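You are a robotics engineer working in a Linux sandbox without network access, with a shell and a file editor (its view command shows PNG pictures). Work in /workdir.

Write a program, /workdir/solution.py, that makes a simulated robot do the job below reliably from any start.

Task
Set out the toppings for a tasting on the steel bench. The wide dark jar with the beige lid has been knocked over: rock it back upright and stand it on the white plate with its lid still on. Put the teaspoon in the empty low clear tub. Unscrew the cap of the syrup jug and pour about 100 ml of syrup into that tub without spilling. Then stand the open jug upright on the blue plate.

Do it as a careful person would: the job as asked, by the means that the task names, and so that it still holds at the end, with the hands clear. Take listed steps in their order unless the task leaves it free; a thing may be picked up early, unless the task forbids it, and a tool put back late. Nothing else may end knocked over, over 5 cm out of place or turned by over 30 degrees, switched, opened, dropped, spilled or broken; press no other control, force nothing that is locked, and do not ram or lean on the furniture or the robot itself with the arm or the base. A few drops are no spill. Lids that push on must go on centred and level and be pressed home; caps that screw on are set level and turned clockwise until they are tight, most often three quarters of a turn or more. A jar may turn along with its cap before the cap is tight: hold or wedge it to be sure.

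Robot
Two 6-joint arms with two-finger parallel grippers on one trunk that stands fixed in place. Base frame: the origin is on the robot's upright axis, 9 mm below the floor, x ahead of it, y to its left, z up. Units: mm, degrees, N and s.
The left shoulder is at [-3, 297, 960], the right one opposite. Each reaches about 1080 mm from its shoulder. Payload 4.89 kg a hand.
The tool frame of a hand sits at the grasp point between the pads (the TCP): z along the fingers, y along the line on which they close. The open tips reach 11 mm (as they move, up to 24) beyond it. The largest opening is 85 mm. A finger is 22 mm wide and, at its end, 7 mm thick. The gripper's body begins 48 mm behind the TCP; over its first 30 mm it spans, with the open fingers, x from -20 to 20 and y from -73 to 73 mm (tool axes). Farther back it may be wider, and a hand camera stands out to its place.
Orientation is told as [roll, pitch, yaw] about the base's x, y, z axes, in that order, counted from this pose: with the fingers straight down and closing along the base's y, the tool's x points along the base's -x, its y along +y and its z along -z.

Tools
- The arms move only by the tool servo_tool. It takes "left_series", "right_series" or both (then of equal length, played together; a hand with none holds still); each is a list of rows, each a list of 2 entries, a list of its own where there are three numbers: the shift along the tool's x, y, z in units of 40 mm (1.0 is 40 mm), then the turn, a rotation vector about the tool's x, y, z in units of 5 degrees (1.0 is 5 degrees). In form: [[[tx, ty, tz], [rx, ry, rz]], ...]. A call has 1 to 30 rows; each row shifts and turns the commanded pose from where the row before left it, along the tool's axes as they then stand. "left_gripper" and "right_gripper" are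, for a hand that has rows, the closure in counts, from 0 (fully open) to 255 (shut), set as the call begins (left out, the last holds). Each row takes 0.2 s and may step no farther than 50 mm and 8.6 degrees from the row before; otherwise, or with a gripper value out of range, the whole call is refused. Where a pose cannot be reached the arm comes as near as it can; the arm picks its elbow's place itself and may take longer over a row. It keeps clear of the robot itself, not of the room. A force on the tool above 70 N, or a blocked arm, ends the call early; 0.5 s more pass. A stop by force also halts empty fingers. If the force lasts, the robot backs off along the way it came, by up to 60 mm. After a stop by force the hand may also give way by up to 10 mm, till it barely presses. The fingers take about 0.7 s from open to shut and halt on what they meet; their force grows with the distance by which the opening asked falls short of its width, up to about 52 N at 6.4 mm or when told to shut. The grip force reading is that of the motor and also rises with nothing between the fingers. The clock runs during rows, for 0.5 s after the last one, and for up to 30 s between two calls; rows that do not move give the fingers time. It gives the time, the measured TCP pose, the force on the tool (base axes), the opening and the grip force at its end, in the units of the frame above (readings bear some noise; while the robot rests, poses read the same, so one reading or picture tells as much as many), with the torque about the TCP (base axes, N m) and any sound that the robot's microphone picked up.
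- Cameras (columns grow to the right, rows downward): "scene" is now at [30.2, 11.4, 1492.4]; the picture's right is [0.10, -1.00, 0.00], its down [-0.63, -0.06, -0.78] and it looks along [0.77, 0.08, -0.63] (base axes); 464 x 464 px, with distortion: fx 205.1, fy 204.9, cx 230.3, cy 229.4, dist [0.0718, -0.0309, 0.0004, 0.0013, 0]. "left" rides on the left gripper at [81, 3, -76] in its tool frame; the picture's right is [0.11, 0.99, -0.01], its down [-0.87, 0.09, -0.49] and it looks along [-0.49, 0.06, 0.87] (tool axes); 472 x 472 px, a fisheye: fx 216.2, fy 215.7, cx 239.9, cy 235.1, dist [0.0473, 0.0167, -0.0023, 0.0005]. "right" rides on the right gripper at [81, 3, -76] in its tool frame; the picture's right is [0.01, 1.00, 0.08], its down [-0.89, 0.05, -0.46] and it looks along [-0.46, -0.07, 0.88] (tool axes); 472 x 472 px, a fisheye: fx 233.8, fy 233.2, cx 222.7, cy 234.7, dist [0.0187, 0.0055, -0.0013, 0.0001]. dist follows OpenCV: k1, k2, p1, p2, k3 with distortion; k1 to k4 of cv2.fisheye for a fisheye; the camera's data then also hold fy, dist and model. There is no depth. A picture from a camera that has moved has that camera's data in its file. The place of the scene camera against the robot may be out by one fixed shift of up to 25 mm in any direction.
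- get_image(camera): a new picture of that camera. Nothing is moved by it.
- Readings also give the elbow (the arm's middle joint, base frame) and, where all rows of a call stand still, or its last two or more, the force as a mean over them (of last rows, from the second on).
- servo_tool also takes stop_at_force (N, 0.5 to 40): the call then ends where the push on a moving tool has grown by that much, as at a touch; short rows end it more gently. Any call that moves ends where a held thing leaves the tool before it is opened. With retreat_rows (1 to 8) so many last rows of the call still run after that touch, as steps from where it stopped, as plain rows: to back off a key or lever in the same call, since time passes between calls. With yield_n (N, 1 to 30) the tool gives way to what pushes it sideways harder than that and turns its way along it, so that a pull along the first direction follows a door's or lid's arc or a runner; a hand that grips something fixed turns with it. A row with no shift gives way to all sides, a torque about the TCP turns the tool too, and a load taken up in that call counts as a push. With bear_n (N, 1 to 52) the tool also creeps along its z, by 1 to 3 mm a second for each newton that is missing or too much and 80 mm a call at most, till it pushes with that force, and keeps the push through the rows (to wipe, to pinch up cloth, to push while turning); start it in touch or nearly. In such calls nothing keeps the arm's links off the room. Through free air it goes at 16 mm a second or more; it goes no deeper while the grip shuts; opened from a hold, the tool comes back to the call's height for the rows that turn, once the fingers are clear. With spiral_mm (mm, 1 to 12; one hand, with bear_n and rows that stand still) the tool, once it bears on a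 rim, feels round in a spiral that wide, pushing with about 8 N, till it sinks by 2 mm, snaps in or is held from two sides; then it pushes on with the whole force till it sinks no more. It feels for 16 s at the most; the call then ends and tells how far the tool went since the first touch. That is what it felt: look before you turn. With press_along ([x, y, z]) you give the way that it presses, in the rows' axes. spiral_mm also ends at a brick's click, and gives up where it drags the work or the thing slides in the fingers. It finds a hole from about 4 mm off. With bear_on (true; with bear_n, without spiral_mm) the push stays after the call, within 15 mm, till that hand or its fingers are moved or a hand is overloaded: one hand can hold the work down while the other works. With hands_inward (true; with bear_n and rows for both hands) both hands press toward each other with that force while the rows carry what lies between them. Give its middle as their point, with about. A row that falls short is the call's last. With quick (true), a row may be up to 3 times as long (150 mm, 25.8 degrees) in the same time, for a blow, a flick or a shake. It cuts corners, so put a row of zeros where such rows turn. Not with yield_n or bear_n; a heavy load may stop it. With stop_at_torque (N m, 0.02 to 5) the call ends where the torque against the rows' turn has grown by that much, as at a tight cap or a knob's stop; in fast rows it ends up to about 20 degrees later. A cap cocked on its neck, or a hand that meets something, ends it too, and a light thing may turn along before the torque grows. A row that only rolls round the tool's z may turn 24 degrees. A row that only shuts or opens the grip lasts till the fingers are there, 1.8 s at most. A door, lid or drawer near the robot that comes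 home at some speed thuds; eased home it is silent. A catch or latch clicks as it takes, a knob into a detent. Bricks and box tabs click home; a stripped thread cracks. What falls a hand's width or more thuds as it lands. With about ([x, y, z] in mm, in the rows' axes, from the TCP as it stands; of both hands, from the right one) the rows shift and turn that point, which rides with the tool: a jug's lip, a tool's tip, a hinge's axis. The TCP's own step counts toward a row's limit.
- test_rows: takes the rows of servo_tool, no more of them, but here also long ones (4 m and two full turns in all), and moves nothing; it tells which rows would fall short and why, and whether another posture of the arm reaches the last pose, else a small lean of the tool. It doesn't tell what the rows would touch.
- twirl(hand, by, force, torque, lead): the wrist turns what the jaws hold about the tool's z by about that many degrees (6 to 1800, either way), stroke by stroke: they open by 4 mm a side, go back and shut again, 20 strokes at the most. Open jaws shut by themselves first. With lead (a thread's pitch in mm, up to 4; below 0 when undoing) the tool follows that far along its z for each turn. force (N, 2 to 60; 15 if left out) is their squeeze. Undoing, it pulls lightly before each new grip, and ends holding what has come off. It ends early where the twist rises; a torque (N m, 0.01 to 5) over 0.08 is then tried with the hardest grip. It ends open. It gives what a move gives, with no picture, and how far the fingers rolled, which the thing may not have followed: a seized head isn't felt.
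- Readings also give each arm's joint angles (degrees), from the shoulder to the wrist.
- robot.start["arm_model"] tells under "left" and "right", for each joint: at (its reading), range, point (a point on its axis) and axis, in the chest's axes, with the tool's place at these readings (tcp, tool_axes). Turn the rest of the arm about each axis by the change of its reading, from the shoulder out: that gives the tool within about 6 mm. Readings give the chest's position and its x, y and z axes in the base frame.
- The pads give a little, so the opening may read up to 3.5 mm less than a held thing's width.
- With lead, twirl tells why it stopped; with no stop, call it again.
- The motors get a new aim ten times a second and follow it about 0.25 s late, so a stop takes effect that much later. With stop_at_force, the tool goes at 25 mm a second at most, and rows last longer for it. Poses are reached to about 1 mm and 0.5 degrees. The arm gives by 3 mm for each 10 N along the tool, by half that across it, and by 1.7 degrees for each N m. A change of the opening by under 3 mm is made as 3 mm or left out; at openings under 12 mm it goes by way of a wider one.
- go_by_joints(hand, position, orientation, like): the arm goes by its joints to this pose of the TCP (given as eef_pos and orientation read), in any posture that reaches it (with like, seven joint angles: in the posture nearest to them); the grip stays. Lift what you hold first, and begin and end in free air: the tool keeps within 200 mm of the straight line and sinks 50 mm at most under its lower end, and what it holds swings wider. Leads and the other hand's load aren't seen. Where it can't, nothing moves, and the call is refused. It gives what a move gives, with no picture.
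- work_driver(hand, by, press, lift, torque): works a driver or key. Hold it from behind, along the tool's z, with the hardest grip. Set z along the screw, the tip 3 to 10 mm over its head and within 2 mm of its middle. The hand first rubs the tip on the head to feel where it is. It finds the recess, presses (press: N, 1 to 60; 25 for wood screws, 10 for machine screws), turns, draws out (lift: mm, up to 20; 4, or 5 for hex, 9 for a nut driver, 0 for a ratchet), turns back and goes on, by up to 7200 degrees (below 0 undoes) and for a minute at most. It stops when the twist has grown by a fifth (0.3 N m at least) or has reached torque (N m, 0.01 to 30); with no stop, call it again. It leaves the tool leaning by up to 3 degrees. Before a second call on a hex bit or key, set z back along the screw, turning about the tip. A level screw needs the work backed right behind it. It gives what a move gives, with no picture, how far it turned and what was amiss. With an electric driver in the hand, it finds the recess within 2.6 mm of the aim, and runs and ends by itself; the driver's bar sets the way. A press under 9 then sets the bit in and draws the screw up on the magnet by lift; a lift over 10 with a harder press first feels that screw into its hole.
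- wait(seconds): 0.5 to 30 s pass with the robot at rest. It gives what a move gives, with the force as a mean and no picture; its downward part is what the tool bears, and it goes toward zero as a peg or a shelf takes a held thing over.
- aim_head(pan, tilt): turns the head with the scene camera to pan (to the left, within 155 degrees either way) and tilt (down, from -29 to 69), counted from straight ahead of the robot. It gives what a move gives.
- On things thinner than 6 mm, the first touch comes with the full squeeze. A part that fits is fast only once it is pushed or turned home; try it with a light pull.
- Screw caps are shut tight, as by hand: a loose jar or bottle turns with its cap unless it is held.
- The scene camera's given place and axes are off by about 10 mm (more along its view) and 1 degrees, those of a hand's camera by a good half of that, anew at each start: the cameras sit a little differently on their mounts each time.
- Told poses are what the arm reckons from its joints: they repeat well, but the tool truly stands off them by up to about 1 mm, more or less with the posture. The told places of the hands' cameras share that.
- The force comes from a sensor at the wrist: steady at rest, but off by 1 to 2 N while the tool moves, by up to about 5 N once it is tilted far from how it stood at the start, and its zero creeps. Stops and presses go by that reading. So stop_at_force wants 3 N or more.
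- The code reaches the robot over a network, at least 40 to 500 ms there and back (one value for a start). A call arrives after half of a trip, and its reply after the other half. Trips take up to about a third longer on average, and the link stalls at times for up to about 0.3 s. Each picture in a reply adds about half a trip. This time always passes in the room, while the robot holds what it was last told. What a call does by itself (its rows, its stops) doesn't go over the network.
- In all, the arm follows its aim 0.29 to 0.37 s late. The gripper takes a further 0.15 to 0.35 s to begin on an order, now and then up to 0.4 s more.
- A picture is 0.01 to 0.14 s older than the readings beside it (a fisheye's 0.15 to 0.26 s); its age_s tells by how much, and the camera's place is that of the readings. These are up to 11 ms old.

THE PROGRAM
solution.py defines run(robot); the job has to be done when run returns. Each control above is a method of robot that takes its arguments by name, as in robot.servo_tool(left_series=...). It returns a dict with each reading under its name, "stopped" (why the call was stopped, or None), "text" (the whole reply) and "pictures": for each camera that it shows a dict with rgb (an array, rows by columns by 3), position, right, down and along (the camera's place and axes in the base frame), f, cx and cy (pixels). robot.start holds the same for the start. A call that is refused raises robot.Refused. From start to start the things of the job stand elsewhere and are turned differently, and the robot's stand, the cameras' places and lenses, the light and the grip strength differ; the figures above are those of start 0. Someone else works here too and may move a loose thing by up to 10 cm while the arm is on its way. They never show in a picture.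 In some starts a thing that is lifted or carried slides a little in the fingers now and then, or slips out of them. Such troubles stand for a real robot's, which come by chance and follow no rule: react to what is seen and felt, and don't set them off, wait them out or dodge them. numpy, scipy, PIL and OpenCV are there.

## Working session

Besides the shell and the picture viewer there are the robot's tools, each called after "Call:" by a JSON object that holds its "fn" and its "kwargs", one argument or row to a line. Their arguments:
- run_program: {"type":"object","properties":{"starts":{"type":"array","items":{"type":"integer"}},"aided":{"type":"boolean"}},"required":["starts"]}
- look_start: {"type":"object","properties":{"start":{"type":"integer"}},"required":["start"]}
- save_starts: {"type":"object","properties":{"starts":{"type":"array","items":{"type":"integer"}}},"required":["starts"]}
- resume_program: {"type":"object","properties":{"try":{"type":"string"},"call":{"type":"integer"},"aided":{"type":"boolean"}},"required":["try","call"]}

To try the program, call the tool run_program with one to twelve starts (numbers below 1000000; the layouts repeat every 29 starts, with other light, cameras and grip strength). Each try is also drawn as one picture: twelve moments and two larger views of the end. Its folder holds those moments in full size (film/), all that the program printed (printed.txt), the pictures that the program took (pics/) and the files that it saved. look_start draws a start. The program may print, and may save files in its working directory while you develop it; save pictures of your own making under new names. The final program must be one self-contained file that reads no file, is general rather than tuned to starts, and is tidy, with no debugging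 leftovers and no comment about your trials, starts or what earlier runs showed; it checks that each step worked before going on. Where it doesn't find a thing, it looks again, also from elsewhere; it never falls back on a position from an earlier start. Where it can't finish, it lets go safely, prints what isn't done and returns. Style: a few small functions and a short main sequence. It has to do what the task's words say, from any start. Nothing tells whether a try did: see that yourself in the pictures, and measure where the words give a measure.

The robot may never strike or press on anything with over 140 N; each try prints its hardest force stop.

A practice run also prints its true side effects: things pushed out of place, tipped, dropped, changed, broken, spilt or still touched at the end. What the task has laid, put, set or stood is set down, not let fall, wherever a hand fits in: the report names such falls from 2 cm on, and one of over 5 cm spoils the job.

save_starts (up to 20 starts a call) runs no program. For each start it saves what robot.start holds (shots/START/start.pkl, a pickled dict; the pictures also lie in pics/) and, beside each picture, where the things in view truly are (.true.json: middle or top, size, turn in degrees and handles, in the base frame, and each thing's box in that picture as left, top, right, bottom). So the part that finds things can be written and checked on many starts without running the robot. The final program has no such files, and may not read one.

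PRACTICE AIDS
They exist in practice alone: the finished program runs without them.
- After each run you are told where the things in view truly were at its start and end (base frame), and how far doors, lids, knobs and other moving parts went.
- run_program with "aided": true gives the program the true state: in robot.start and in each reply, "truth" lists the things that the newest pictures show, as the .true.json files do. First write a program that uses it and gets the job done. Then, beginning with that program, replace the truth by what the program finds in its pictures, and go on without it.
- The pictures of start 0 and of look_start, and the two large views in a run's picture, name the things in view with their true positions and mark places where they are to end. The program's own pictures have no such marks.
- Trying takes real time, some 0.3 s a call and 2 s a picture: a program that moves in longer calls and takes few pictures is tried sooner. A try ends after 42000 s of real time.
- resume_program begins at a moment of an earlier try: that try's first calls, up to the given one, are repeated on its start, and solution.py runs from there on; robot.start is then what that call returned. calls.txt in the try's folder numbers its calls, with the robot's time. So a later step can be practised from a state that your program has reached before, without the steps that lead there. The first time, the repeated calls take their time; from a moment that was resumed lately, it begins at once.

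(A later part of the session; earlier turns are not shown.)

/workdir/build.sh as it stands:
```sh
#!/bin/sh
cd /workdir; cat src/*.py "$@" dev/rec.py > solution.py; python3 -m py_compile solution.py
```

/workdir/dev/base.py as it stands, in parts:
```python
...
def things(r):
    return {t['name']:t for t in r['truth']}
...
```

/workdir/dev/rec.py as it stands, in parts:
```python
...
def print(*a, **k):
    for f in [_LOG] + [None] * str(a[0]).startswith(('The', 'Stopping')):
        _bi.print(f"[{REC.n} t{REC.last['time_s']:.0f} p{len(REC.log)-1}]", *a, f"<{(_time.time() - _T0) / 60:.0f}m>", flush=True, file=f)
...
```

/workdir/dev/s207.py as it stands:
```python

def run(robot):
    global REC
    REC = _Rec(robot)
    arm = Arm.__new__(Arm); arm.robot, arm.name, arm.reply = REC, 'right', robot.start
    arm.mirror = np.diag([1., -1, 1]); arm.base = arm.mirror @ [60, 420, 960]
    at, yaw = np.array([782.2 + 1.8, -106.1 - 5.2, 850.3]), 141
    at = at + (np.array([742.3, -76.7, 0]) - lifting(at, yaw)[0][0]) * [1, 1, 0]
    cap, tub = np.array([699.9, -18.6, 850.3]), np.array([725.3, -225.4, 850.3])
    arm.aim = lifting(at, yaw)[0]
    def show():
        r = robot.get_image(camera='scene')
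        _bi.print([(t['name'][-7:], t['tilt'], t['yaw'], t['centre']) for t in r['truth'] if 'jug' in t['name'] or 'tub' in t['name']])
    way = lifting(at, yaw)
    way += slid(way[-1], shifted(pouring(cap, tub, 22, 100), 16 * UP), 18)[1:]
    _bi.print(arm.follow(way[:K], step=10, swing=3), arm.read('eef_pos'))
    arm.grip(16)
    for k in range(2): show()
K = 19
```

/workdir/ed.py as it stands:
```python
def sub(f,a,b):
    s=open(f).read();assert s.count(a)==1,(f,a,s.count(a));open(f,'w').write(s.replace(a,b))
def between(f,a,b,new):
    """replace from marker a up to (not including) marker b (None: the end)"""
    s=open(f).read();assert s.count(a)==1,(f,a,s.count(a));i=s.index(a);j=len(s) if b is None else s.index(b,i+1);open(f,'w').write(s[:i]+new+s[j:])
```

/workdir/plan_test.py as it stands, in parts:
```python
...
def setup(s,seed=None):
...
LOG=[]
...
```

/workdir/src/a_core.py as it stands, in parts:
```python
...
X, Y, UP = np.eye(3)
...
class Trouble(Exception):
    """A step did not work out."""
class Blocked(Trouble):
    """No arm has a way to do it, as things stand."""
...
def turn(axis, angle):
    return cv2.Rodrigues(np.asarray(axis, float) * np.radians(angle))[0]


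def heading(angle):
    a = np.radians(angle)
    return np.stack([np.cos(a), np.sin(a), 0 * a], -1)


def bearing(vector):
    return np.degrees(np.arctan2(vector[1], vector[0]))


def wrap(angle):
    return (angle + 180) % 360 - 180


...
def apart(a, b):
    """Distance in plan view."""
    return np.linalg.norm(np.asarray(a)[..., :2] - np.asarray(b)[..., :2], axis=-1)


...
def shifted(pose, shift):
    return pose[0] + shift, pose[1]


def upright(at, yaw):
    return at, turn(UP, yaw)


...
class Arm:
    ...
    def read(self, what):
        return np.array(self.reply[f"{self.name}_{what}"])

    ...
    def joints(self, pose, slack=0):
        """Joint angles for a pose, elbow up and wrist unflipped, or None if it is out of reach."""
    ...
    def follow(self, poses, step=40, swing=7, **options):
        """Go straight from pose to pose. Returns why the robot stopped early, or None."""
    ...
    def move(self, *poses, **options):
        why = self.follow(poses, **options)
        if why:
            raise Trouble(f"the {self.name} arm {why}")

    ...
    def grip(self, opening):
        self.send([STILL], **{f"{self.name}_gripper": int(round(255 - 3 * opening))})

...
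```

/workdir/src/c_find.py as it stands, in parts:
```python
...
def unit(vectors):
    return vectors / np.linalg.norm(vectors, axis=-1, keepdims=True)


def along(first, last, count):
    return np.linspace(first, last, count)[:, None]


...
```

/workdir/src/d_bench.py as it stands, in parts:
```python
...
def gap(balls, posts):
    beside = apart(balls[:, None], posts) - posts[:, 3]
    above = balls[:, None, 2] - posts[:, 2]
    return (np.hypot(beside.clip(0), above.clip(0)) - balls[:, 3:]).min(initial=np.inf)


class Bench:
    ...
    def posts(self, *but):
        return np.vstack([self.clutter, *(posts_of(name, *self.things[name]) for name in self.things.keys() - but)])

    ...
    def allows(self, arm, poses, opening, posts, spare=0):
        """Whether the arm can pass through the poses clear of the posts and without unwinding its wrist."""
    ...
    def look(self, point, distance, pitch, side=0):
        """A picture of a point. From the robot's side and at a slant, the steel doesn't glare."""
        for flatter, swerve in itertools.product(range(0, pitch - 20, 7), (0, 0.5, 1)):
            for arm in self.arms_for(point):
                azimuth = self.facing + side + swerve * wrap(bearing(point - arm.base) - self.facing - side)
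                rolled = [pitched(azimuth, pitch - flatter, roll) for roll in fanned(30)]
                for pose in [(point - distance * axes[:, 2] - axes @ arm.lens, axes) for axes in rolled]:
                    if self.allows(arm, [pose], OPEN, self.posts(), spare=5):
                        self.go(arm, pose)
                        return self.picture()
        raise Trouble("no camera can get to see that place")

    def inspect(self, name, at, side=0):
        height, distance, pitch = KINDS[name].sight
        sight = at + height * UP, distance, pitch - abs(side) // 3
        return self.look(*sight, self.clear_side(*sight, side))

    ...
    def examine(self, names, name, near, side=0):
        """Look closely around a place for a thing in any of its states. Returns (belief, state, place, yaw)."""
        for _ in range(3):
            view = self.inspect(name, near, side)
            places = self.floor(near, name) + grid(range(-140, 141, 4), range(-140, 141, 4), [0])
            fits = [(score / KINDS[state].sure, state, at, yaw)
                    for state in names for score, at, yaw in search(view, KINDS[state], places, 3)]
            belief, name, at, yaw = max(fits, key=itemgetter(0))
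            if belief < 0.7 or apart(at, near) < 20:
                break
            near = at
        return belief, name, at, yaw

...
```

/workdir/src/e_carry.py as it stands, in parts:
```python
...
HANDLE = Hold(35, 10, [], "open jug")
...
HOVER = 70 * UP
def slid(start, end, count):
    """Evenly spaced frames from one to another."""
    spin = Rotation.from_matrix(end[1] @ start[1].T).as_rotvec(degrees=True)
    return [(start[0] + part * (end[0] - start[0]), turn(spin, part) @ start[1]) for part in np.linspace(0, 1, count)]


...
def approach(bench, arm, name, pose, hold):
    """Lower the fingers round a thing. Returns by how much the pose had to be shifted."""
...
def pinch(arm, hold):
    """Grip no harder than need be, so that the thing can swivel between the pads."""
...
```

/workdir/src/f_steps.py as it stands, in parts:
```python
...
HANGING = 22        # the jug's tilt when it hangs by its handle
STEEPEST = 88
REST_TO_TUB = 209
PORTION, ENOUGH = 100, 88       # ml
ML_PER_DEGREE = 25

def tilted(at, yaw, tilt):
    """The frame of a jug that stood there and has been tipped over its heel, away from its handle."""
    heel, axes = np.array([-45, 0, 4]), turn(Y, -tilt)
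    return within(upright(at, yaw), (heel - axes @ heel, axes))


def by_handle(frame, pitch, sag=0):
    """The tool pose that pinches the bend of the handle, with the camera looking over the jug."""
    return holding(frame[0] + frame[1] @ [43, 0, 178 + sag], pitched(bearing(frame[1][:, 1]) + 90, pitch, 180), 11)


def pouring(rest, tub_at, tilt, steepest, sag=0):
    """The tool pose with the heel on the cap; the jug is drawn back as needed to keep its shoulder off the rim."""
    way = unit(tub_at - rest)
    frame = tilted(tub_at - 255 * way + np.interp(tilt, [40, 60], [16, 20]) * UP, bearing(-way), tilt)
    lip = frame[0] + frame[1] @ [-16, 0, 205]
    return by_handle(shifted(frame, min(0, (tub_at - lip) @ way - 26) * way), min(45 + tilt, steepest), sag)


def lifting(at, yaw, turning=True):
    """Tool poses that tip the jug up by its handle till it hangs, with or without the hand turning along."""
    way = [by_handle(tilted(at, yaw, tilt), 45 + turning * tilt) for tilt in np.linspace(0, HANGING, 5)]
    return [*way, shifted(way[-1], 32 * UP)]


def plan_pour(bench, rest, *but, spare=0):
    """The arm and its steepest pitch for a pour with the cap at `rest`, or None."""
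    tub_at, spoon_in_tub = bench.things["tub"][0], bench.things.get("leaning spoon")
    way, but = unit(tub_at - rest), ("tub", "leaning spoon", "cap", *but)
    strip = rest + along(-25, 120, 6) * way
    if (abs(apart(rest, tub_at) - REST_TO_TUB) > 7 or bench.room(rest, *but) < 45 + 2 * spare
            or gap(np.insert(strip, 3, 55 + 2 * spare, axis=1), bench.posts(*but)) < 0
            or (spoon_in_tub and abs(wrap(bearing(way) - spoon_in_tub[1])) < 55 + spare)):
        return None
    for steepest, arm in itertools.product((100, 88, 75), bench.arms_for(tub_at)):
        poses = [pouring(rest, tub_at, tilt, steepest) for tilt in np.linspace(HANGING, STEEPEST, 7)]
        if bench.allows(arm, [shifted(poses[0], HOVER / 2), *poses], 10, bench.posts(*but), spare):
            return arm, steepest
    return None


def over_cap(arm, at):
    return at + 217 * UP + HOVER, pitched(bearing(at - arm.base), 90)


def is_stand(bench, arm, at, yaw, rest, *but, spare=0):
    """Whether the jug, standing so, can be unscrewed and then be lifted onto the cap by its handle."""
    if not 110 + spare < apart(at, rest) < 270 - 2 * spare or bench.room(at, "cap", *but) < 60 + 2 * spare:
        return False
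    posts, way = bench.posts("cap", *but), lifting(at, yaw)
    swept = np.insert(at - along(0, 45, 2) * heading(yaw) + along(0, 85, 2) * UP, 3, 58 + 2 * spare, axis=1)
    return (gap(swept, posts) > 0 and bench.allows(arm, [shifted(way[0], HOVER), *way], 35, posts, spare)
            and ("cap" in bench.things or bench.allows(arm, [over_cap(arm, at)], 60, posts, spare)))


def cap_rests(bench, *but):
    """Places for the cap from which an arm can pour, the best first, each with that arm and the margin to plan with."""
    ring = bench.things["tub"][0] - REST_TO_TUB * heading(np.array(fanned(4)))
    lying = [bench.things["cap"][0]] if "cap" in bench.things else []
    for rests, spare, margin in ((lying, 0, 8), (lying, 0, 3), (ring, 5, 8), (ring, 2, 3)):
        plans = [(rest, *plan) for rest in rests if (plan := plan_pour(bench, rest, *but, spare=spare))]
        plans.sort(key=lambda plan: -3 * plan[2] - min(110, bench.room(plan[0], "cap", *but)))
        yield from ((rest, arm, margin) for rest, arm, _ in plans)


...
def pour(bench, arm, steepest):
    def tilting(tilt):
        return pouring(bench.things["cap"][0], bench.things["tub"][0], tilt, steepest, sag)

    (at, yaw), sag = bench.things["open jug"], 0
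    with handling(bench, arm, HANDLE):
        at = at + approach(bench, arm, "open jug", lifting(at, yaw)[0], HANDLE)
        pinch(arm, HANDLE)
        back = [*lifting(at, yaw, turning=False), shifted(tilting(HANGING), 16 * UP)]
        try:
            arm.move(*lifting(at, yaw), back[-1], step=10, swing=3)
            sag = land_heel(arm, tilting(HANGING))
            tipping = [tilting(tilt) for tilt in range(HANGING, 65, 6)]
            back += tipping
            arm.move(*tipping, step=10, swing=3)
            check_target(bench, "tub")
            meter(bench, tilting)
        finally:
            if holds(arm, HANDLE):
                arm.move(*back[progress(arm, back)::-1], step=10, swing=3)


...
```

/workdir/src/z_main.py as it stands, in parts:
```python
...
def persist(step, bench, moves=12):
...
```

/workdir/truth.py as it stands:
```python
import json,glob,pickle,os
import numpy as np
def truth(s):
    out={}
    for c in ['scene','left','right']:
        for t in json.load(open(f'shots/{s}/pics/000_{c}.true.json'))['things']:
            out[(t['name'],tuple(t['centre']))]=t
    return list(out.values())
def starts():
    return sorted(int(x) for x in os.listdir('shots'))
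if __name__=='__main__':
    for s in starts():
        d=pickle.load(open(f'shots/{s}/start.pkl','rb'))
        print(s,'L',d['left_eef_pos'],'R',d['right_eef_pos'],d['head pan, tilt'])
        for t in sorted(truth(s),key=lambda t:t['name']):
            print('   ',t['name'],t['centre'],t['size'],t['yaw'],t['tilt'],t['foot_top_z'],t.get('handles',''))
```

```bash
cd /workdir && cat plan_test.py; grep -n "def along\|def grid\|^ROUND\|def unit" -A3 src/*.py | head -40; grep -n "^KINDS" -A22 src/c_find.py; cp -r src src_before_spiral
```

```text
"""planner on true layouts, no simulator"""
exec(open('lab.py').read())
import truth as TR
EDGE=pickle.load(open('tmp/edges.pkl','rb'))
def setup(s,seed=None):
    T=simplify(TR.truth(s));st=pickle.load(open(f'shots/{s}/start.pkl','rb'))
    if not all(k in T for k in('jar','jug','tub','spoon','white')) or len(T['plates'])<2: return None
    b=fake_bench(st,T['z0']);f=lambda k:np.r_[T[k][0][:2],T['z0']]
    b.things={'white plate':(f('white'),0),'blue plate':(f('blue'),0),('lying jar' if T['jar'][2]>45 else 'jar'):(f('jar'),T['jar'][1]),'jug':(f('jug'),T['jug'][1]),'tub':(f('tub'),0),'spoon':(f('spoon')+47*heading(T['spoon'][1]),T['spoon'][1])}
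    b.draw_outline(*EDGE[s])
    if seed:
        rng=np.random.default_rng(seed*100+s)
        for n in list(b.things):
            for k in range(20):
                at,yaw=b.things[n];at=at+rng.uniform(0,70)*heading(rng.uniform(0,360));yaw=yaw+(rng.uniform(-15,15) if 'jar' in n else rng.uniform(-180,180))
                P=posts_of(n,at,yaw);P[:,2]=b.level
                if gap(P,b.posts(n))>15 and cv2.pointPolygonTest(b.outline,at[:2],True)>P[0,3]: b.things[n]=at,yaw;break
        b.draw_outline(*EDGE[s])
    return b
LOG=[]
def carry(bench,name,goals,onto=None):
    plan=planned(bench,lambda posts:plan_carry(bench,name,upright(*bench.things[name]),goals,posts),name)
    arm,g,fr=plan;bench.active=arm
    LOG.append(f"{name}>{(onto or '')[:3]}({arm.name[0]} p{np.degrees(np.arcsin(-g[1][2,2].clip(-1,1))):.0f} h{fr[1][0][2]-bench.level:.0f} d{apart(fr[0][0],fr[-1][0]):.0f})")
    bench.things[name]=fr[-1][0]+np.r_[np.random.normal(0,1.5,2),0],bearing(fr[-1][1][:,0])+np.random.normal(0,3)
_rock=rock_upright
def rock_upright(bench):
    plan=planned(bench,lambda posts:plan_rocking(bench,posts),'lying jar')
    at,yaw=bench.things.pop('lying jar');bench.things['jar']=plan[2],yaw;R=plan[1][0][1]
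    LOG.append(f"rock({plan[0].name[0]} p{np.degrees(np.arcsin(-R[2,2])):.0f} d{apart(at,plan[2]):.0f})")
def unscrew(bench,rest):
    rest=bench.floor(plan_unscrew(bench,rest)[1][0])
    bench.things['open jug']=bench.things.pop('jug');bench.things['cap']=rest+np.r_[np.random.normal(0,1,2),0],0
    LOG.append('unscrew')
def pour(bench,*a):
    rest=bench.things['cap'][0];arm,st=plan_pour(bench,rest,'open jug');bench.syrup=100
    LOG.append(f"pour({arm.name[0]} az{bearing(bench.things['tub'][0]-rest)-bench.facing:.0f} p{st} d{apart(rest,bench.things['open jug'][0]):.0f})")
def find_tub(b):
    if 'spoon' in b.things and b.things['spoon'][0][2]>b.level+5: b.things['leaning spoon']=b.things['tub'][0],b.things.pop('spoon')[1]+np.random.normal(0,8)
def _locate(b,*names): return next(n for n in names if n in b.things)
Bench.locate=_locate;Bench.view=property(lambda b:b)
if 'pour_syrup' not in globals():
    def pour_syrup(b): pour(b);return True
    def stand_jug(b): return on_plate(b,'open jug','blue plate')
if __name__=='__main__':
    bad=n=0
    for seed in eval(sys.argv[1]):
        for s in TR.starts():
            b=setup(s,seed);LOG.clear();t=time.time()
            if b is None: continue
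            try:
                for step in(stand_jar,put_spoon,open_syrup,pour_syrup,stand_jug):
                    for k in range(6):
                        try:
                            if step(b):break
                        except Trouble as e:
                            if 'in the way' not in str(e): raise
                    else: raise Trouble('loop')
                ok=''
            except Trouble as e: ok='FAIL '+str(e);bad+=1
            n+=1
            if ok or not seed: print(seed,s,'%.0fs'%(time.time()-t),*LOG,ok,flush=True)
    print(bad,'of',n)
src/b_view.py:5:def grid(*axes):
src/b_view.py-6-    return np.array(list(itertools.product(*axes)), float)
src/b_view.py-7-
src/b_view.py-8-
--
src/c_find.py:7:ROUND = heading(np.arange(0, 360, 10))
src/c_find.py-8-BOTH = np.array([1, -1])[:, None, None, None]
src/c_find.py-9-TUB_FLOOR_RADIUS, TUB_FLARE = 39.7, 1 / 6
src/c_find.py-10-
--
src/c_find.py:12:def unit(vectors):
src/c_find.py-13-    return vectors / np.linalg.norm(vectors, axis=-1, keepdims=True)
src/c_find.py-14-
src/c_find.py-15-
src/c_find.py:16:def along(first, last, count):
src/c_find.py-17-    return np.linspace(first, last, count)[:, None]
src/c_find.py-18-
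src/c_find.py-19-
169:KINDS = {
170-    "white plate": Kind(white_plate, white_plate, 8, 0.5, (0, 360, 58), [(0, 20, 100)]),
171-    "blue plate": Kind(blue_plate, blue_plate, 12, 0.35, (0, 360, 58), [(0, 20, 100)]),
172-    "lying jar": Kind(lying_jar, jar_lid, 12, 0.4, (46, 290, 70), [(20, 92, 50), (65, 92, 50), (110, 92, 52)]),
173-    "lying lid": Kind(lying_lid, jar_lid, 8, 0.5, (46, 290, 70), []),
174-    "jar": Kind(standing_jar, standing_jar, 12, 0.5, (150, 230, 75), [(0, 156, 46)]),
175-    "spoon": Kind(spoon, spoon_bowl, 6, 0.56, (0, 250, 84), [(0, 14, 23), (-45, 14, 15), (-100, 10, 17)]),
176-    "tub": Kind(tub, tub, 6, 0.6, (30, 300, 58), [(0, 61, 51)]),
177-    "leaning spoon": Kind(leaning_spoon, tub, 6, 0.37, (30, 280, 85), [(-62, 92, 16)]),
178-    "jug": Kind(capped_jug, jug_cap, 8, 0.5, (205, 200, 90), JUG_POSTS),
179-    "open jug": Kind(open_jug, jug_mouth, 4, 0.65, (205, 200, 90), JUG_POSTS),
180-    "cap": Kind(cap, cap, 8, 0.4, (10, 300, 75), [(0, 20, 21)]),
181-}
182-
183-
184-def scorer(view, looks, level, blur):
185-    """A score function for rows of (x, y, yaw)."""
186-    def score(guesses):
187-        return np.concatenate([looks(view, (part * [1, 1, 0] + level * UP)[:, None], heading(part[:, 2:]), blur)
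188-                               for part in np.array_split(guesses, len(guesses) // 2000 + 1)])
189-    return score
190-
191-
```

```bash
cd /workdir && (time python3 plan_test.py "[0]" > tmp/plan_before.txt) 2>&1 | grep real; python3 - <<'E'
from ed import *
f='src/f_steps.py'
sub(f,'''def plan_pour(bench, rest, *but, spare=0):''','''def skirting(at, yaw, rest, tub_at):
    """Tool poses that take the hanging jug round the cap to just behind it. Dropped astride the cap, it would fall."""
    behind = bearing(rest - tub_at)
    start = apart(at, rest), wrap(bearing(at - rest) - behind), wrap(yaw - behind)
    return [lifting(rest + radius * heading(behind + side), behind + turned)[-1]
            for radius, side, turned in np.linspace(start, [CLEAR_OF_CAP, 0, 0], 5)[1:]]


def plan_pour(bench, rest, *but, spare=0):''')
sub(f,"REST_TO_TUB = 209\n","REST_TO_TUB = 209\nCLEAR_OF_CAP = 72   # between the middles of the cap and of the jug's base\n")
sub(f,"[shifted(poses[0], HOVER / 2), *poses], 10,","[behind, *poses], 10,")
sub(f,'''        return None
    for steepest, arm in''','''        return None
    behind = lifting(rest - CLEAR_OF_CAP * way, bearing(-way))[-1]
    for steepest, arm in''')
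sub(f,'''    posts, way = bench.posts("cap", *but), lifting(at, yaw)
    swept = np.insert(at - along(0, 45, 2) * heading(yaw) + along(0, 85, 2) * UP, 3, 58 + 2 * spare, axis=1)
''','''    posts, way = bench.posts("cap", *but), lifting(at, yaw) + skirting(at, yaw, rest, bench.things["tub"][0])
    swept = np.insert([at, *(place - 120 * UP for place, _ in way[4:])], 3, 58 + 2 * spare, axis=1)
''')
sub(f,'''        back = [*lifting(at, yaw, turning=False), shifted(tilting(HANGING), 16 * UP)]
        try:
            arm.move(*lifting(at, yaw), back[-1], step=10, swing=3)
''','''        hanging = [*skirting(at, yaw, rest, tub_at), shifted(tilting(HANGING), 16 * UP)]
        back = lifting(at, yaw, turning=False) + hanging
        try:
            arm.move(*lifting(at, yaw), *hanging, step=10, swing=3)
''')
sub(f,'''        return pouring(bench.things["cap"][0], bench.things["tub"][0], tilt, steepest, sag)

    (at, yaw), sag = bench.things["open jug"], 0
''','''        return pouring(rest, tub_at, tilt, steepest, sag)

    (at, yaw), rest, tub_at, sag = bench.things["open jug"], bench.things["cap"][0], bench.things["tub"][0], 0
''')
f='src/d_bench.py'
sub(f,'raise Trouble("no camera can get to see that place")','raise Blocked("no camera can get to see that place")')
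sub(f,'''        for _ in range(3):
            view = self.inspect(name, near, side)
''','''        for _ in range(3):
            try:
                view = self.inspect(name, near, side)
            except Blocked:
                return 0, name, near, 0
''')
E
(time python3 plan_test.py "[0]" > tmp/plan_after.txt) 2>&1 | grep real; paste -d'\n' tmp/plan_before.txt tmp/plan_after.txt | sed 's/rock.*spoon>tub//' | cut -c1-170
```

```text
real	1m53.422s
real	2m26.675s
0 0 2s (r p80 h75 d239) jug>(r p65 h14 d140) unscrew pour(r az-94 p100 d122) open jug>blu(l p30 h34 d268) 
0 0 4s (r p80 h75 d239) jug>(r p65 h14 d140) unscrew pour(r az-94 p100 d118) open jug>blu(l p30 h34 d271) 
0 1 2s (r p75 h75 d324) jug>(r p65 h14 d108) unscrew pour(r az-94 p100 d125) open jug>blu(l p22 h34 d221) 
0 1 3s (r p75 h75 d324) jug>(r p65 h14 d108) unscrew pour(r az-94 p100 d121) open jug>blu(l p22 h34 d223) 
0 2 5s jug>(r p90 h14 d187) (r p90 h75 d143) jug>(r p90 h14 d55) unscrew pour(r az-101 p100 d122) open jug>blu(r p30 h34 d266) 
0 2 6s jug>(r p90 h14 d187) (r p90 h75 d143) jug>(r p90 h14 d55) unscrew pour(r az-101 p100 d124) open jug>blu(r p45 h34 d265) 
0 3 6s jug>(l p90 h14 d60) (r p90 h75 d512) jug>(l p90 h14 d113) unscrew pour(l az-100 p100 d125) open jug>blu(r p65 h34 d250) 
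0 3 6s jug>(l p90 h14 d60) (r p90 h75 d512) jug>(l p90 h14 d109) unscrew pour(l az-100 p100 d116) open jug>blu(r p65 h34 d250) 
0 4 2s (r p71 h75 d228) jug>(l p90 h14 d107) unscrew pour(r az-90 p100 d121) open jug>blu(l p45 h34 d273) 
0 4 2s (r p71 h75 d228) jug>(l p90 h14 d110) unscrew pour(r az-86 p100 d119) open jug>blu(l p45 h34 d264) 
0 5 2s (r p90 h75 d192) jug>(r p65 h14 d128) unscrew pour(r az-73 p100 d119) open jug>blu(r p65 h34 d360) 
0 5 3s (r p90 h75 d192) jug>(r p65 h14 d128) unscrew pour(r az-73 p100 d122) open jug>blu(r p65 h34 d364) 
0 6 4s jug>(l p65 h106 d177) (r p90 h75 d219) jug>(r p90 h14 d26) unscrew pour(r az-86 p100 d123) open jug>blu(r p30 h34 d277) 
0 6 5s jug>(l p65 h106 d177) (r p90 h75 d219) jug>(r p90 h14 d24) unscrew pour(r az-86 p100 d122) open jug>blu(r p30 h34 d275) 
0 8 4s jug>(r p90 h14 d127) (r p75 h75 d156) jug>(r p90 h14 d56) unscrew pour(r az-46 p100 d125) open jug>blu(r p65 h34 d222) 
0 8 5s jug>(r p90 h14 d127) (r p75 h75 d156) jug>(r p90 h14 d57) unscrew pour(r az-46 p100 d122) open jug>blu(r p65 h34 d238) 
0 9 2s (r p90 h75 d208) jug>(r p90 h14 d122) unscrew pour(r az-102 p100 d121) open jug>blu(r p45 h34 d215) 
0 9 7s (r p90 h75 d208) jug>(r p90 h14 d110) unscrew pour(r az-97 p100 d125) open jug>blu(r p65 h34 d226) 
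0 12 2s (r p90 h75 d202) jug>(r p90 h14 d18) unscrew pour(r az-75 p100 d122) open jug>blu(r p30 h34 d333) 
0 12 2s (r p90 h75 d202) jug>(r p90 h14 d18) unscrew pour(r az-75 p100 d124) open jug>blu(r p22 h34 d334) 
0 13 2s (r p90 h75 d402) jug>(r p90 h14 d63) unscrew pour(r az-110 p100 d120) open jug>blu(r p90 h34 d178) 
0 13 3s (r p90 h75 d402) jug>(r p90 h14 d63) unscrew pour(r az-110 p100 d122) open jug>blu(r p90 h34 d179) 
0 14 2s (r p75 h75 d277) jug>(r p90 h14 d163) unscrew pour(r az-98 p100 d120) open jug>blu(l p45 h34 d261) 
0 14 3s (r p75 h75 d277) jug>(r p90 h14 d75) unscrew pour(r az-94 p100 d120) open jug>blu(l p45 h34 d297) 
0 15 2s (r p90 h75 d144) jug>(r p90 h14 d114) unscrew pour(r az-92 p100 d126) open jug>blu(l p30 h34 d233) 
0 15 3s (r p90 h75 d144) jug>(r p90 h14 d120) unscrew pour(r az-92 p100 d120) open jug>blu(l p30 h34 d330) 
0 16 1s (r p90 h75 d332) jug>(r p90 h14 d213) unscrew pour(r az131 p100 d122) open jug>blu(r p90 h34 d269) 
0 16 2s (r p90 h75 d332) jug>(r p90 h14 d213) unscrew pour(r az132 p100 d121) open jug>blu(r p90 h34 d269) 
0 17 6s jug>(r p65 h14 d75) (r p90 h75 d427) jug>(r p65 h14 d145) unscrew pour(l az-97 p100 d120) open jug>blu(r p30 h34 d386) 
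0 17 7s jug>(r p65 h14 d75) (r p90 h75 d427) jug>(r p65 h14 d146) unscrew pour(l az-98 p100 d122) open jug>blu(r p30 h34 d390) 
0 18 6s jug>(l p65 h14 d49) (r p90 h75 d136) jug>(r p65 h14 d244) unscrew pour(r az-75 p100 d124) open jug>blu(r p22 h34 d307) 
0 18 6s jug>(l p65 h14 d49) (r p90 h75 d136) jug>(r p65 h14 d242) unscrew pour(r az-75 p100 d122) open jug>blu(r p30 h34 d305) 
0 19 4s jug>(r p90 h14 d94) (r p90 h75 d171) jug>(r p90 h14 d171) unscrew pour(r az-84 p100 d123) open jug>blu(r p90 h34 d283) 
0 19 5s jug>(r p90 h14 d94) (r p90 h75 d171) jug>(r p90 h14 d172) unscrew pour(r az-84 p100 d123) open jug>blu(r p90 h34 d282) 
0 20 2s (r p75 h75 d178) jug>(l p90 h14 d19) unscrew pour(r az-71 p100 d121) open jug>blu(l p30 h34 d276) 
0 20 3s (r p75 h75 d178) jug>(l p90 h14 d19) unscrew pour(r az-71 p100 d123) open jug>blu(l p30 h34 d280) 
0 21 5s (r p90 h75 d163) jug>(r p90 h14 d168) unscrew pour(r az-76 p100 d124) open jug>blu(l p65 h34 d182) 
0 21 6s (r p90 h75 d164) jug>(r p90 h14 d167) unscrew pour(r az-76 p100 d127) open jug>blu(l p65 h34 d178) 
0 22 2s (r p75 h224 d139) jug>(r p65 h14 d93) unscrew pour(r az-48 p100 d125) open jug>blu(l p45 h34 d336) 
0 22 3s (r p75 h224 d139) jug>(r p65 h14 d93) unscrew pour(r az-48 p100 d119) open jug>blu(l p45 h34 d338) 
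0 23 2s (r p90 h75 d395) jug>(r p90 h14 d313) unscrew pour(r az84 p100 d118) open jug>blu(r p45 h34 d364) 
0 23 2s (r p90 h75 d395) jug>(r p90 h14 d313) unscrew pour(r az83 p100 d122) open jug>blu(r p45 h34 d363) 
0 24 1s jug>(r p90 h106 d354) (r p90 h224 d260) unscrew pour(r az78 p100 d118) open jug>blu(r p90 h34 d225) 
0 24 1s jug>(r p90 h106 d354) (r p90 h224 d260) unscrew pour(r az77 p100 d122) open jug>blu(r p90 h34 d222) 
0 25 15s jug>(l p65 h14 d111) jar>whi(l p70 h34 d222) spoon>tub(r p90 h75 d228) jug>(l p90 h14 d63) unscrew pour(l az-100 p75 d121) open jug>blu(r p45 h34 d266) 
0 25 17s jug>(l p65 h14 d111) jar>whi(l p70 h34 d222) spoon>tub(r p90 h75 d228) jug>(l p90 h14 d63) unscrew pour(l az-99 p75 d121) open jug>blu(r p45 h34 d266) 
0 29 2s (r p80 h75 d239) jug>(r p65 h14 d140) unscrew pour(r az-92 p100 d122) open jug>blu(l p30 h34 d270) 
0 29 4s (r p80 h75 d239) jug>(r p65 h14 d140) unscrew pour(r az-92 p100 d123) open jug>blu(l p30 h34 d267) 
0 31 5s jug>(r p90 h14 d156) (r p90 h75 d143) jug>(r p90 h14 d0) unscrew pour(r az-102 p100 d124) open jug>blu(r p45 h34 d232) 
0 31 6s jug>(r p90 h14 d156) (r p90 h75 d143) jug>(r p90 h14 d0) unscrew pour(r az-102 p100 d123) open jug>blu(r p45 h34 d237) 
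0 32 2s (r p90 h75 d512) jug>(l p90 h14 d96) unscrew pour(l az-100 p100 d121) open jug>blu(r p65 h34 d291) 
0 32 2s (r p90 h75 d512) jug>(l p90 h14 d96) unscrew pour(l az-101 p100 d122) open jug>blu(r p65 h34 d290) 
0 33 2s (r p71 h75 d228) jug>(l p90 h14 d107) unscrew pour(r az-91 p100 d121) open jug>blu(l p45 h34 d270) 
0 33 2s (r p71 h75 d228) jug>(l p90 h14 d110) unscrew pour(r az-87 p100 d121) open jug>blu(l p45 h34 d267) 
0 34 2s (r p90 h75 d192) jug>(r p65 h14 d128) unscrew pour(r az-70 p100 d124) open jug>blu(r p65 h34 d364) 
0 34 3s (r p90 h75 d192) jug>(r p65 h14 d128) unscrew pour(r az-70 p100 d121) open jug>blu(r p65 h34 d360) 
0 35 4s jug>(l p65 h14 d136) (r p90 h75 d219) jug>(r p90 h14 d30) unscrew pour(r az-88 p100 d123) open jug>blu(r p30 h34 d296) 
0 35 5s jug>(l p65 h14 d136) (r p90 h75 d219) jug>(r p90 h14 d30) unscrew pour(r az-88 p100 d123) open jug>blu(r p30 h34 d297) 
0 37 4s jug>(r p90 h106 d136) (r p75 h75 d153) jug>(r p90 h14 d52) unscrew pour(r az-39 p100 d124) open jug>blu(r p65 h34 d260) 
0 37 4s jug>(r p90 h106 d136) (r p75 h75 d153) jug>(r p90 h14 d51) unscrew pour(r az-39 p100 d122) open jug>blu(r p65 h34 d258) 
0 39 2s (r p90 h75 d179) jug>(r p90 h14 d91) unscrew pour(r az-32 p88 d122) open jug>blu(l p65 h34 d283) 
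0 39 3s (r p90 h75 d179) jug>(r p90 h14 d91) unscrew pour(r az-32 p88 d121) open jug>blu(l p65 h34 d287) 
0 40 9s jug>(l p90 h14 d127) (r p90 h75 d242) jug>(r p90 h75 d418) unscrew pour(r az68 p100 d120) open jug>blu(r p45 h34 d296) 
0 40 14s jug>(l p90 h14 d127) (r p90 h75 d242) jug>(r p90 h75 d416) unscrew pour(r az68 p100 d122) open jug>blu(r p45 h34 d292) 
0 of 32
0 of 32
```

```bash
cd /workdir && (timeout 570 python3 plan_test.py "[1,2]" > tmp/p12.txt &  timeout 570 python3 plan_test.py "[3,4]" > tmp/p34.txt; wait); cut -c1-250 tmp/p12.txt tmp/p34.txt
```

```text
0 of 64
3 21 4s rock(l p42 d143) jar>whi(l p90 h34 d184) FAIL no arm has a way to move the spoon
1 of 64
```

```bash
cd /workdir && python3 - <<'E'
from ed import *
between('dev/s207.py',"    way = lifting(at, yaw)",None,'''    way = lifting(at, yaw) + skirting(at, yaw, cap, tub)
    way += slid(way[-1], shifted(pouring(cap, tub, 22, 100), 16 * UP), 3)[1:]
    _bi.print([arm.joints(p) is not None for p in way])
    _bi.print(arm.follow(way[:K], step=10, swing=3), arm.read('eef_pos'))
    arm.grip(35)
    for k in range(2): show()
K = 8
''')
E
./build.sh dev/s207.py
```

```text
(no output)
```

Call:
{"fn": "resume_program", "kwargs": {
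  "try": "052_start207",
  "call": 202,
  "aided": true
}}

```text
start 207: the program ran to its end; ended at 392 s after 4 calls; force stops 0; side effects: roll plate was pushed out of place; picture: runs/057_start207/film.png
truly, at the start (base frame, mm): hazelnut spread jar middle [807.0, 234.0, 897.0], turned 96.0 degrees; side plate middle [751.0, 424.0, 860.0], turned -83.0 degrees; maple syrup jug middle [666.0, -14.0, 953.0], turned -102.0 degrees; portion tub middle [731.0, -226.0, 881.0], turned -45.0 degrees; side plate middle [924.0, 11.0, 860.0], turned 92.0 degrees; teaspoon middle [957.0, -317.0, 858.0], turned 98.0 degrees; jug cap middle [667.0, -10.0, 1049.0], turned -36.0 degrees
truly, at the end (base frame, mm): hazelnut spread jar middle [751.0, 425.0, 934.0], turned 105.0 degrees; side plate middle [751.0, 424.0, 860.0], turned -83.0 degrees; maple syrup jug middle [790.0, 9.0, 954.0], turned 70.0 degrees; portion tub middle [729.0, -224.0, 881.0], turned -46.0 degrees; side plate middle [1015.0, 26.0, 860.0], turned 86.0 degrees; teaspoon middle [733.0, -245.0, 896.0], turned 117.0 degrees; jug cap middle [703.0, -17.0, 860.0], turned -174.0 degrees; sample drawer middle [764.0, 106.0, 727.0], slid to 0.0 (shut 0.0, open 360.0); label roll middle [1044.0, 240.0, 887.0], turned 96.0 degrees; jar lid middle [751.0, 425.0, 1004.0], turned 115.0 degrees
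truly, parts that move: sample drawer slides from 0 (shut) to 360 (open) mm: 0 at the start, 0 to 0 on the way, 0 at the end
[True, True, True, True, True, True, True, False, False, True, True, True]
right hand out of reach, approached as far as the arm can [ 802.7   -8.6 1090.3]
[('rup jug', 2, 93.0, [789.0, 14.0, 955.0]), ('ion tub', 0, -46.0, [729.0, -224.0, 881.0]), ('jug cap', 0, -174.0, [703.0, -17.0, 860.0])]
[('rup jug', 3, 79.0, [785.0, 10.0, 955.0]), ('ion tub', 0, -46.0, [729.0, -224.0, 881.0]), ('jug cap', 0, -174.0, [703.0, -17.0, 860.0])]
```

```bash
cd /workdir && sed -i 's/^K = .*/K = 9/' dev/s207.py && ./build.sh dev/s207.py
```

```text
(no output)
```

Call:
{"fn": "resume_program", "kwargs": {
  "try": "052_start207",
  "call": 202,
  "aided": true
}}

```text
start 207: the program ran to its end; ended at 392 s after 4 calls; force stops 0; side effects: roll plate was pushed out of place; picture: runs/058_start207/film.png
truly, at the start (base frame, mm): hazelnut spread jar middle [807.0, 234.0, 897.0], turned 96.0 degrees; side plate middle [751.0, 424.0, 860.0], turned -83.0 degrees; maple syrup jug middle [666.0, -14.0, 953.0], turned -102.0 degrees; portion tub middle [731.0, -226.0, 881.0], turned -45.0 degrees; side plate middle [924.0, 11.0, 860.0], turned 92.0 degrees; teaspoon middle [957.0, -317.0, 858.0], turned 98.0 degrees; jug cap middle [667.0, -10.0, 1049.0], turned -36.0 degrees
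truly, at the end (base frame, mm): hazelnut spread jar middle [751.0, 425.0, 934.0], turned 105.0 degrees; side plate middle [751.0, 424.0, 860.0], turned -83.0 degrees; maple syrup jug middle [788.0, 3.0, 953.0], turned 115.0 degrees; portion tub middle [729.0, -224.0, 881.0], turned -46.0 degrees; side plate middle [992.0, 22.0, 861.0], turned 87.0 degrees; teaspoon middle [733.0, -245.0, 896.0], turned 117.0 degrees; jug cap middle [703.0, -17.0, 860.0], turned -174.0 degrees; sample drawer middle [764.0, 106.0, 727.0], slid to 0.0 (shut 0.0, open 360.0); label roll middle [1044.0, 240.0, 887.0], turned 96.0 degrees; jar lid middle [751.0, 425.0, 1004.0], turned 115.0 degrees
truly, parts that move: sample drawer slides from 0 (shut) to 360 (open) mm: 0 at the start, 0 to 0 on the way, 0 at the end
[True, True, True, True, True, True, True, False, False, True, True, True]
right hand out of reach, approached as far as the arm can [ 803.    -8.4 1090.4]
[('rup jug', 0, 115.0, [788.0, 3.0, 953.0]), ('ion tub', 0, -46.0, [729.0, -224.0, 881.0]), ('jug cap', 0, -174.0, [703.0, -17.0, 860.0])]
[('rup jug', 0, 115.0, [788.0, 3.0, 953.0]), ('ion tub', 0, -46.0, [729.0, -224.0, 881.0]), ('jug cap', 0, -174.0, [703.0, -17.0, 860.0])]
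```

```bash
cd /workdir && sed -i 's/^K = .*/K = 6/' dev/s207.py && ./build.sh dev/s207.py
```

```text
(no output)
```

Call:
{"fn": "resume_program", "kwargs": {
  "try": "052_start207",
  "call": 202,
  "aided": true
}}

```text
start 207: the program ran to its end; ended at 389 s after 4 calls; force stops 0; side effects: none; picture: runs/059_start207/film.png
truly, at the start (base frame, mm): hazelnut spread jar middle [807.0, 234.0, 897.0], turned 96.0 degrees; side plate middle [751.0, 424.0, 860.0], turned -83.0 degrees; maple syrup jug middle [666.0, -14.0, 953.0], turned -102.0 degrees; portion tub middle [731.0, -226.0, 881.0], turned -45.0 degrees; side plate middle [924.0, 11.0, 860.0], turned 92.0 degrees; teaspoon middle [957.0, -317.0, 858.0], turned 98.0 degrees; jug cap middle [667.0, -10.0, 1049.0], turned -36.0 degrees
truly, at the end (base frame, mm): hazelnut spread jar middle [751.0, 425.0, 934.0], turned 105.0 degrees; side plate middle [751.0, 424.0, 860.0], turned -83.0 degrees; maple syrup jug middle [769.0, -100.0, 953.0], turned 140.0 degrees; portion tub middle [729.0, -224.0, 881.0], turned -46.0 degrees; side plate middle [924.0, 11.0, 860.0], turned 92.0 degrees; teaspoon middle [733.0, -245.0, 896.0], turned 117.0 degrees; jug cap middle [703.0, -17.0, 860.0], turned -174.0 degrees; sample drawer middle [764.0, 106.0, 727.0], slid to 0.0 (shut 0.0, open 360.0); sealer time dial middle [1136.0, -303.0, 881.0], turned to 0.0 degrees (shut 0.0, open 180.0)
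truly, parts that move: sample drawer slides from 0 (shut) to 360 (open) mm: 0 at the start, 0 to 0 on the way, 0 at the end; sealer time dial turns from 0 (shut) to 180 (open) degrees: 0 at the start, 0 to 0 on the way, 0 at the end
[True, True, True, True, True, True, True, False, False, True, True, True]
None [ 801.  -124.2 1089.8]
[('rup jug', 0, 140.0, [769.0, -100.0, 953.0]), ('ion tub', 0, -46.0, [729.0, -224.0, 881.0]), ('jug cap', 0, -174.0, [703.0, -17.0, 860.0])]
[('rup jug', 0, 140.0, [769.0, -100.0, 953.0]), ('ion tub', 0, -46.0, [729.0, -224.0, 881.0]), ('jug cap', 0, -174.0, [703.0, -17.0, 860.0])]
```

```bash
cd /workdir && python3 - <<'E'
from ed import *
f='src/f_steps.py'
between(f,'def lifting(at, yaw','def plan_pour(','''def hanging(at, yaw, height, pitch=45 + HANGING):
    return by_handle(tilted(at + height * UP, yaw, HANGING), pitch)


def skirting(at, yaw, rest, tub_at):
    """Places and yaws by which the jug goes round the cap to just behind it. Dropped astride the cap, it would fall."""
    behind = bearing(rest - tub_at)
    start = apart(at, rest), wrap(bearing(at - rest) - behind), wrap(yaw - behind)
    return [(rest + radius * heading(behind + side), behind + turned)
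            for radius, side, turned in np.linspace(start, [CLEAR_OF_CAP, 0, 0], 5)]


def lifting(track, turning=True):
    """Tool poses that tip the jug up by its handle, the hand turning along or not, and take it along a track."""
    pitches = np.linspace(45 + turning * HANGING, 45 + HANGING, 5)
    return [*(by_handle(tilted(*track[0], tilt), 45 + turning * tilt) for tilt in np.linspace(0, HANGING, 5)),
            *(hanging(*place, 14, pitch) for place, pitch in zip(track[:-1], pitches)), hanging(*track[-1], 32)]


''')
sub(f,"behind = lifting(rest - CLEAR_OF_CAP * way, bearing(-way))[-1]","behind = hanging(rest - CLEAR_OF_CAP * way, bearing(-way), 32)")
between(f,'    posts, way = bench.posts("cap", *but), lifting','def cap_rests','''    posts, track = bench.posts("cap", *but), skirting(at, yaw, rest, bench.things["tub"][0])
    swept = np.vstack([[place, place - 45 * heading(angle) + 85 * UP] for place, angle in track])
    if gap(np.insert(swept, 3, 58 + 2 * spare, axis=1), posts) < 0:
        return False
    way = lifting(track)
    return (bench.allows(arm, [shifted(way[0], HOVER), *way], 35, posts, spare)
            and ("cap" in bench.things or bench.allows(arm, [over_cap(arm, at)], 60, posts, spare)))


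''')
between(f,'        at = at + approach(bench, arm, "open jug"','            sag = land_heel','''        at = at + approach(bench, arm, "open jug", by_handle(upright(at, yaw), 45), HANDLE)
        pinch(arm, HANDLE)
        track = skirting(at, yaw, rest, tub_at)
        back = [*lifting(track, turning=False), shifted(tilting(HANGING), 16 * UP)]
        try:
            arm.move(*lifting(track), back[-1], step=10, swing=3)
''')
E
(timeout 570 python3 plan_test.py "[0,1]" > tmp/p12.txt &  timeout 570 python3 plan_test.py "[3,4]" > tmp/p34.txt; wait); sed 's/rock.*spoon>tub//' tmp/p12.txt tmp/p34.txt | cut -c1-200
```

```text
0 0 3s (r p80 h75 d239) jug>(r p65 h14 d140) unscrew pour(r az-94 p100 d126) open jug>blu(l p30 h34 d272) 
0 1 2s (r p75 h75 d324) jug>(r p65 h14 d108) unscrew pour(r az-93 p100 d124) open jug>blu(l p22 h34 d219) 
0 2 5s jug>(r p90 h14 d187) (r p90 h75 d143) jug>(r p90 h14 d53) unscrew pour(r az-101 p100 d124) open jug>blu(r p45 h34 d267) 
0 3 6s jug>(l p90 h14 d60) (r p90 h75 d512) jug>(l p90 h14 d110) unscrew pour(l az-100 p100 d123) open jug>blu(r p65 h34 d250) 
0 4 2s (r p71 h75 d228) jug>(l p90 h14 d110) unscrew pour(r az-86 p100 d119) open jug>blu(l p45 h34 d265) 
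0 5 2s (r p90 h75 d192) jug>(r p65 h14 d128) unscrew pour(r az-73 p100 d121) open jug>blu(r p65 h34 d363) 
0 6 4s jug>(l p65 h106 d177) (r p90 h75 d219) jug>(r p90 h14 d26) unscrew pour(r az-86 p100 d119) open jug>blu(r p30 h34 d277) 
0 8 4s jug>(r p90 h14 d127) (r p75 h75 d156) jug>(r p90 h14 d56) unscrew pour(r az-46 p100 d123) open jug>blu(r p65 h34 d220) 
0 9 4s (r p90 h75 d208) jug>(r p90 h14 d110) unscrew pour(r az-101 p100 d112) open jug>blu(r p45 h34 d227) 
0 12 2s (r p90 h75 d202) jug>(r p90 h14 d18) unscrew pour(r az-75 p100 d120) open jug>blu(r p30 h34 d334) 
0 13 2s (r p90 h75 d402) jug>(r p90 h14 d63) unscrew pour(r az-110 p100 d121) open jug>blu(r p90 h34 d177) 
0 14 2s (r p75 h75 d277) jug>(r p90 h14 d75) unscrew pour(r az-94 p100 d121) open jug>blu(l p45 h34 d298) 
0 15 2s (r p90 h75 d144) jug>(r p90 h14 d114) unscrew pour(r az-92 p100 d122) open jug>blu(l p30 h34 d236) 
0 16 1s (r p90 h75 d332) jug>(r p90 h14 d213) unscrew pour(r az131 p100 d126) open jug>blu(r p90 h34 d269) 
0 17 7s jug>(r p65 h14 d75) (r p90 h75 d427) jug>(r p65 h14 d145) unscrew pour(l az-97 p100 d124) open jug>blu(r p22 h34 d386) 
0 18 6s jug>(l p65 h14 d49) (r p90 h75 d136) jug>(r p65 h14 d243) unscrew pour(r az-75 p100 d121) open jug>blu(r p30 h34 d305) 
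0 19 5s jug>(r p90 h14 d94) (r p90 h75 d171) jug>(r p90 h14 d172) unscrew pour(r az-84 p100 d124) open jug>blu(r p90 h34 d285) 
0 20 2s (r p75 h75 d178) jug>(l p90 h14 d19) unscrew pour(r az-71 p100 d118) open jug>blu(l p30 h34 d281) 
0 21 5s (r p90 h75 d162) jug>(r p90 h14 d164) unscrew pour(r az-76 p100 d120) open jug>blu(l p65 h34 d183) 
0 22 2s (r p75 h224 d139) jug>(r p65 h14 d93) unscrew pour(r az-47 p100 d126) open jug>blu(l p45 h34 d337) 
0 23 2s (r p90 h75 d395) jug>(r p90 h14 d313) unscrew pour(r az84 p100 d122) open jug>blu(r p45 h34 d361) 
0 24 1s jug>(r p90 h106 d354) (r p90 h224 d260) unscrew pour(r az78 p100 d123) open jug>blu(r p90 h34 d222) 
0 25 45s jug>(l p65 h14 d111) jar>whi(l p70 h34 d222) spoon>tub(r p90 h75 d228) jug>(l p90 h14 d62) unscrew open jug>(l p90 h14 d20) FAIL no arm has a way to move the cap
0 29 3s (r p80 h75 d239) jug>(r p65 h14 d140) unscrew pour(r az-93 p100 d124) open jug>blu(l p30 h34 d269) 
0 31 5s jug>(r p90 h14 d156) (r p90 h75 d143) jug>(r p90 h14 d0) unscrew pour(r az-102 p100 d126) open jug>blu(r p45 h34 d233) 
0 32 2s (r p90 h75 d512) jug>(l p90 h14 d96) unscrew pour(l az-100 p100 d127) open jug>blu(r p65 h34 d292) 
0 33 2s (r p71 h75 d228) jug>(l p90 h14 d110) unscrew pour(r az-88 p100 d123) open jug>blu(l p45 h34 d267) 
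0 34 2s (r p90 h75 d192) jug>(r p65 h14 d128) unscrew pour(r az-70 p100 d123) open jug>blu(r p65 h34 d362) 
0 35 4s jug>(l p65 h14 d136) (r p90 h75 d219) jug>(r p90 h14 d30) unscrew pour(r az-87 p100 d123) open jug>blu(r p30 h34 d298) 
0 37 4s jug>(r p90 h106 d136) (r p75 h75 d153) jug>(r p90 h14 d49) unscrew pour(r az-40 p100 d122) open jug>blu(r p65 h34 d261) 
0 39 3s (r p90 h75 d179) jug>(r p90 h14 d91) unscrew pour(r az-32 p88 d124) open jug>blu(l p65 h34 d285) 
0 40 11s jug>(l p90 h14 d127) (r p90 h75 d242) jug>(r p90 h75 d415) unscrew pour(r az69 p100 d124) open jug>blu(r p45 h34 d290) 
1 of 64
3 21 3s rock(l p42 d143) jar>whi(l p90 h34 d184) FAIL no arm has a way to move the spoon
1 of 64
```

```bash
cd /workdir && cat > tmp/t25.py <<'E'
__name__='x'
exec(open('plan_test.py').read())
np.set_printoptions(precision=0,suppress=True,linewidth=170)
b=setup(25,0)
for step in(stand_jar,put_spoon):
    persist(step,b)
print(b.things)
import copy
T0=copy.deepcopy(b.things)
print([(r[:2],a.name,m) for r,a,m in cap_rests(b,'jug')])
for k in range(4):
    b.things=copy.deepcopy(T0);b.syrup=0;LOG.clear();t=time.time()
    try:
        for step in(open_syrup,pour_syrup):persist(step,b)
    except Trouble as e: print('FAIL',e)
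    tub=b.things['tub'][0];cap=b.things['cap'][0];way=unit(tub-cap)
    print(round(time.time()-t),*LOG,cap,turn(UP,-bearing(way))@(b.things['open jug'][0]-cap),flush=True)
E
timeout 570 python3 tmp/t25.py
```

```text
Looking again, as the jug was in the way.
{'white plate': (array([877., 386., 857.]), 0), 'blue plate': (array([948., -70., 857.]), 0), 'jar': (array([876., 391., 863.]), np.float64(81.80387426877996)), 'jug': (array([756., 169., 857.]), np.float64(9.838780487303893)), 'tub': (array([ 726., -222.,  857.]), 0), 'leaning spoon': (array([ 726., -222.,  857.]), np.float64(165.25863632624586))}
[(array([690., -16.]), 'right', 8), (array([748., -14.]), 'left', 8), (array([733., -13.]), 'left', 8), (array([762., -16.]), 'left', 8), (array([719., -13.]), 'left', 8), (array([777., -19.]), 'left', 8), (array([704., -14.]), 'left', 8), (array([690., -16.]), 'right', 3), (array([748., -14.]), 'left', 3), (array([733., -13.]), 'left', 3), (array([762., -16.]), 'left', 3), (array([719., -13.]), 'left', 3), (array([777., -19.]), 'left', 3), (array([704., -14.]), 'left', 3)]
2 jug>(l p90 h14 d62) unscrew pour(l az-99 p75 d122) [747. -15. 857.] [-122.  -11.    0.]
Looking again, as no arm has a way to move the cap.
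Looking again, as no arm has a way to move the cap.
75 jug>(l p90 h14 d62) unscrew open jug>(l p90 h14 d19) cap>(l p90 h14 d77) cap>(l p90 h14 d233) pour(r az-83 p100 d126) [690. -19. 857.] [-110.   62.    0.]
2 jug>(l p90 h14 d62) unscrew pour(l az-99 p75 d124) [747. -15. 857.] [-123.  -12.    0.]
2 jug>(l p90 h14 d62) unscrew pour(l az-100 p75 d124) [748. -15. 857.] [-123.  -13.    0.]
```

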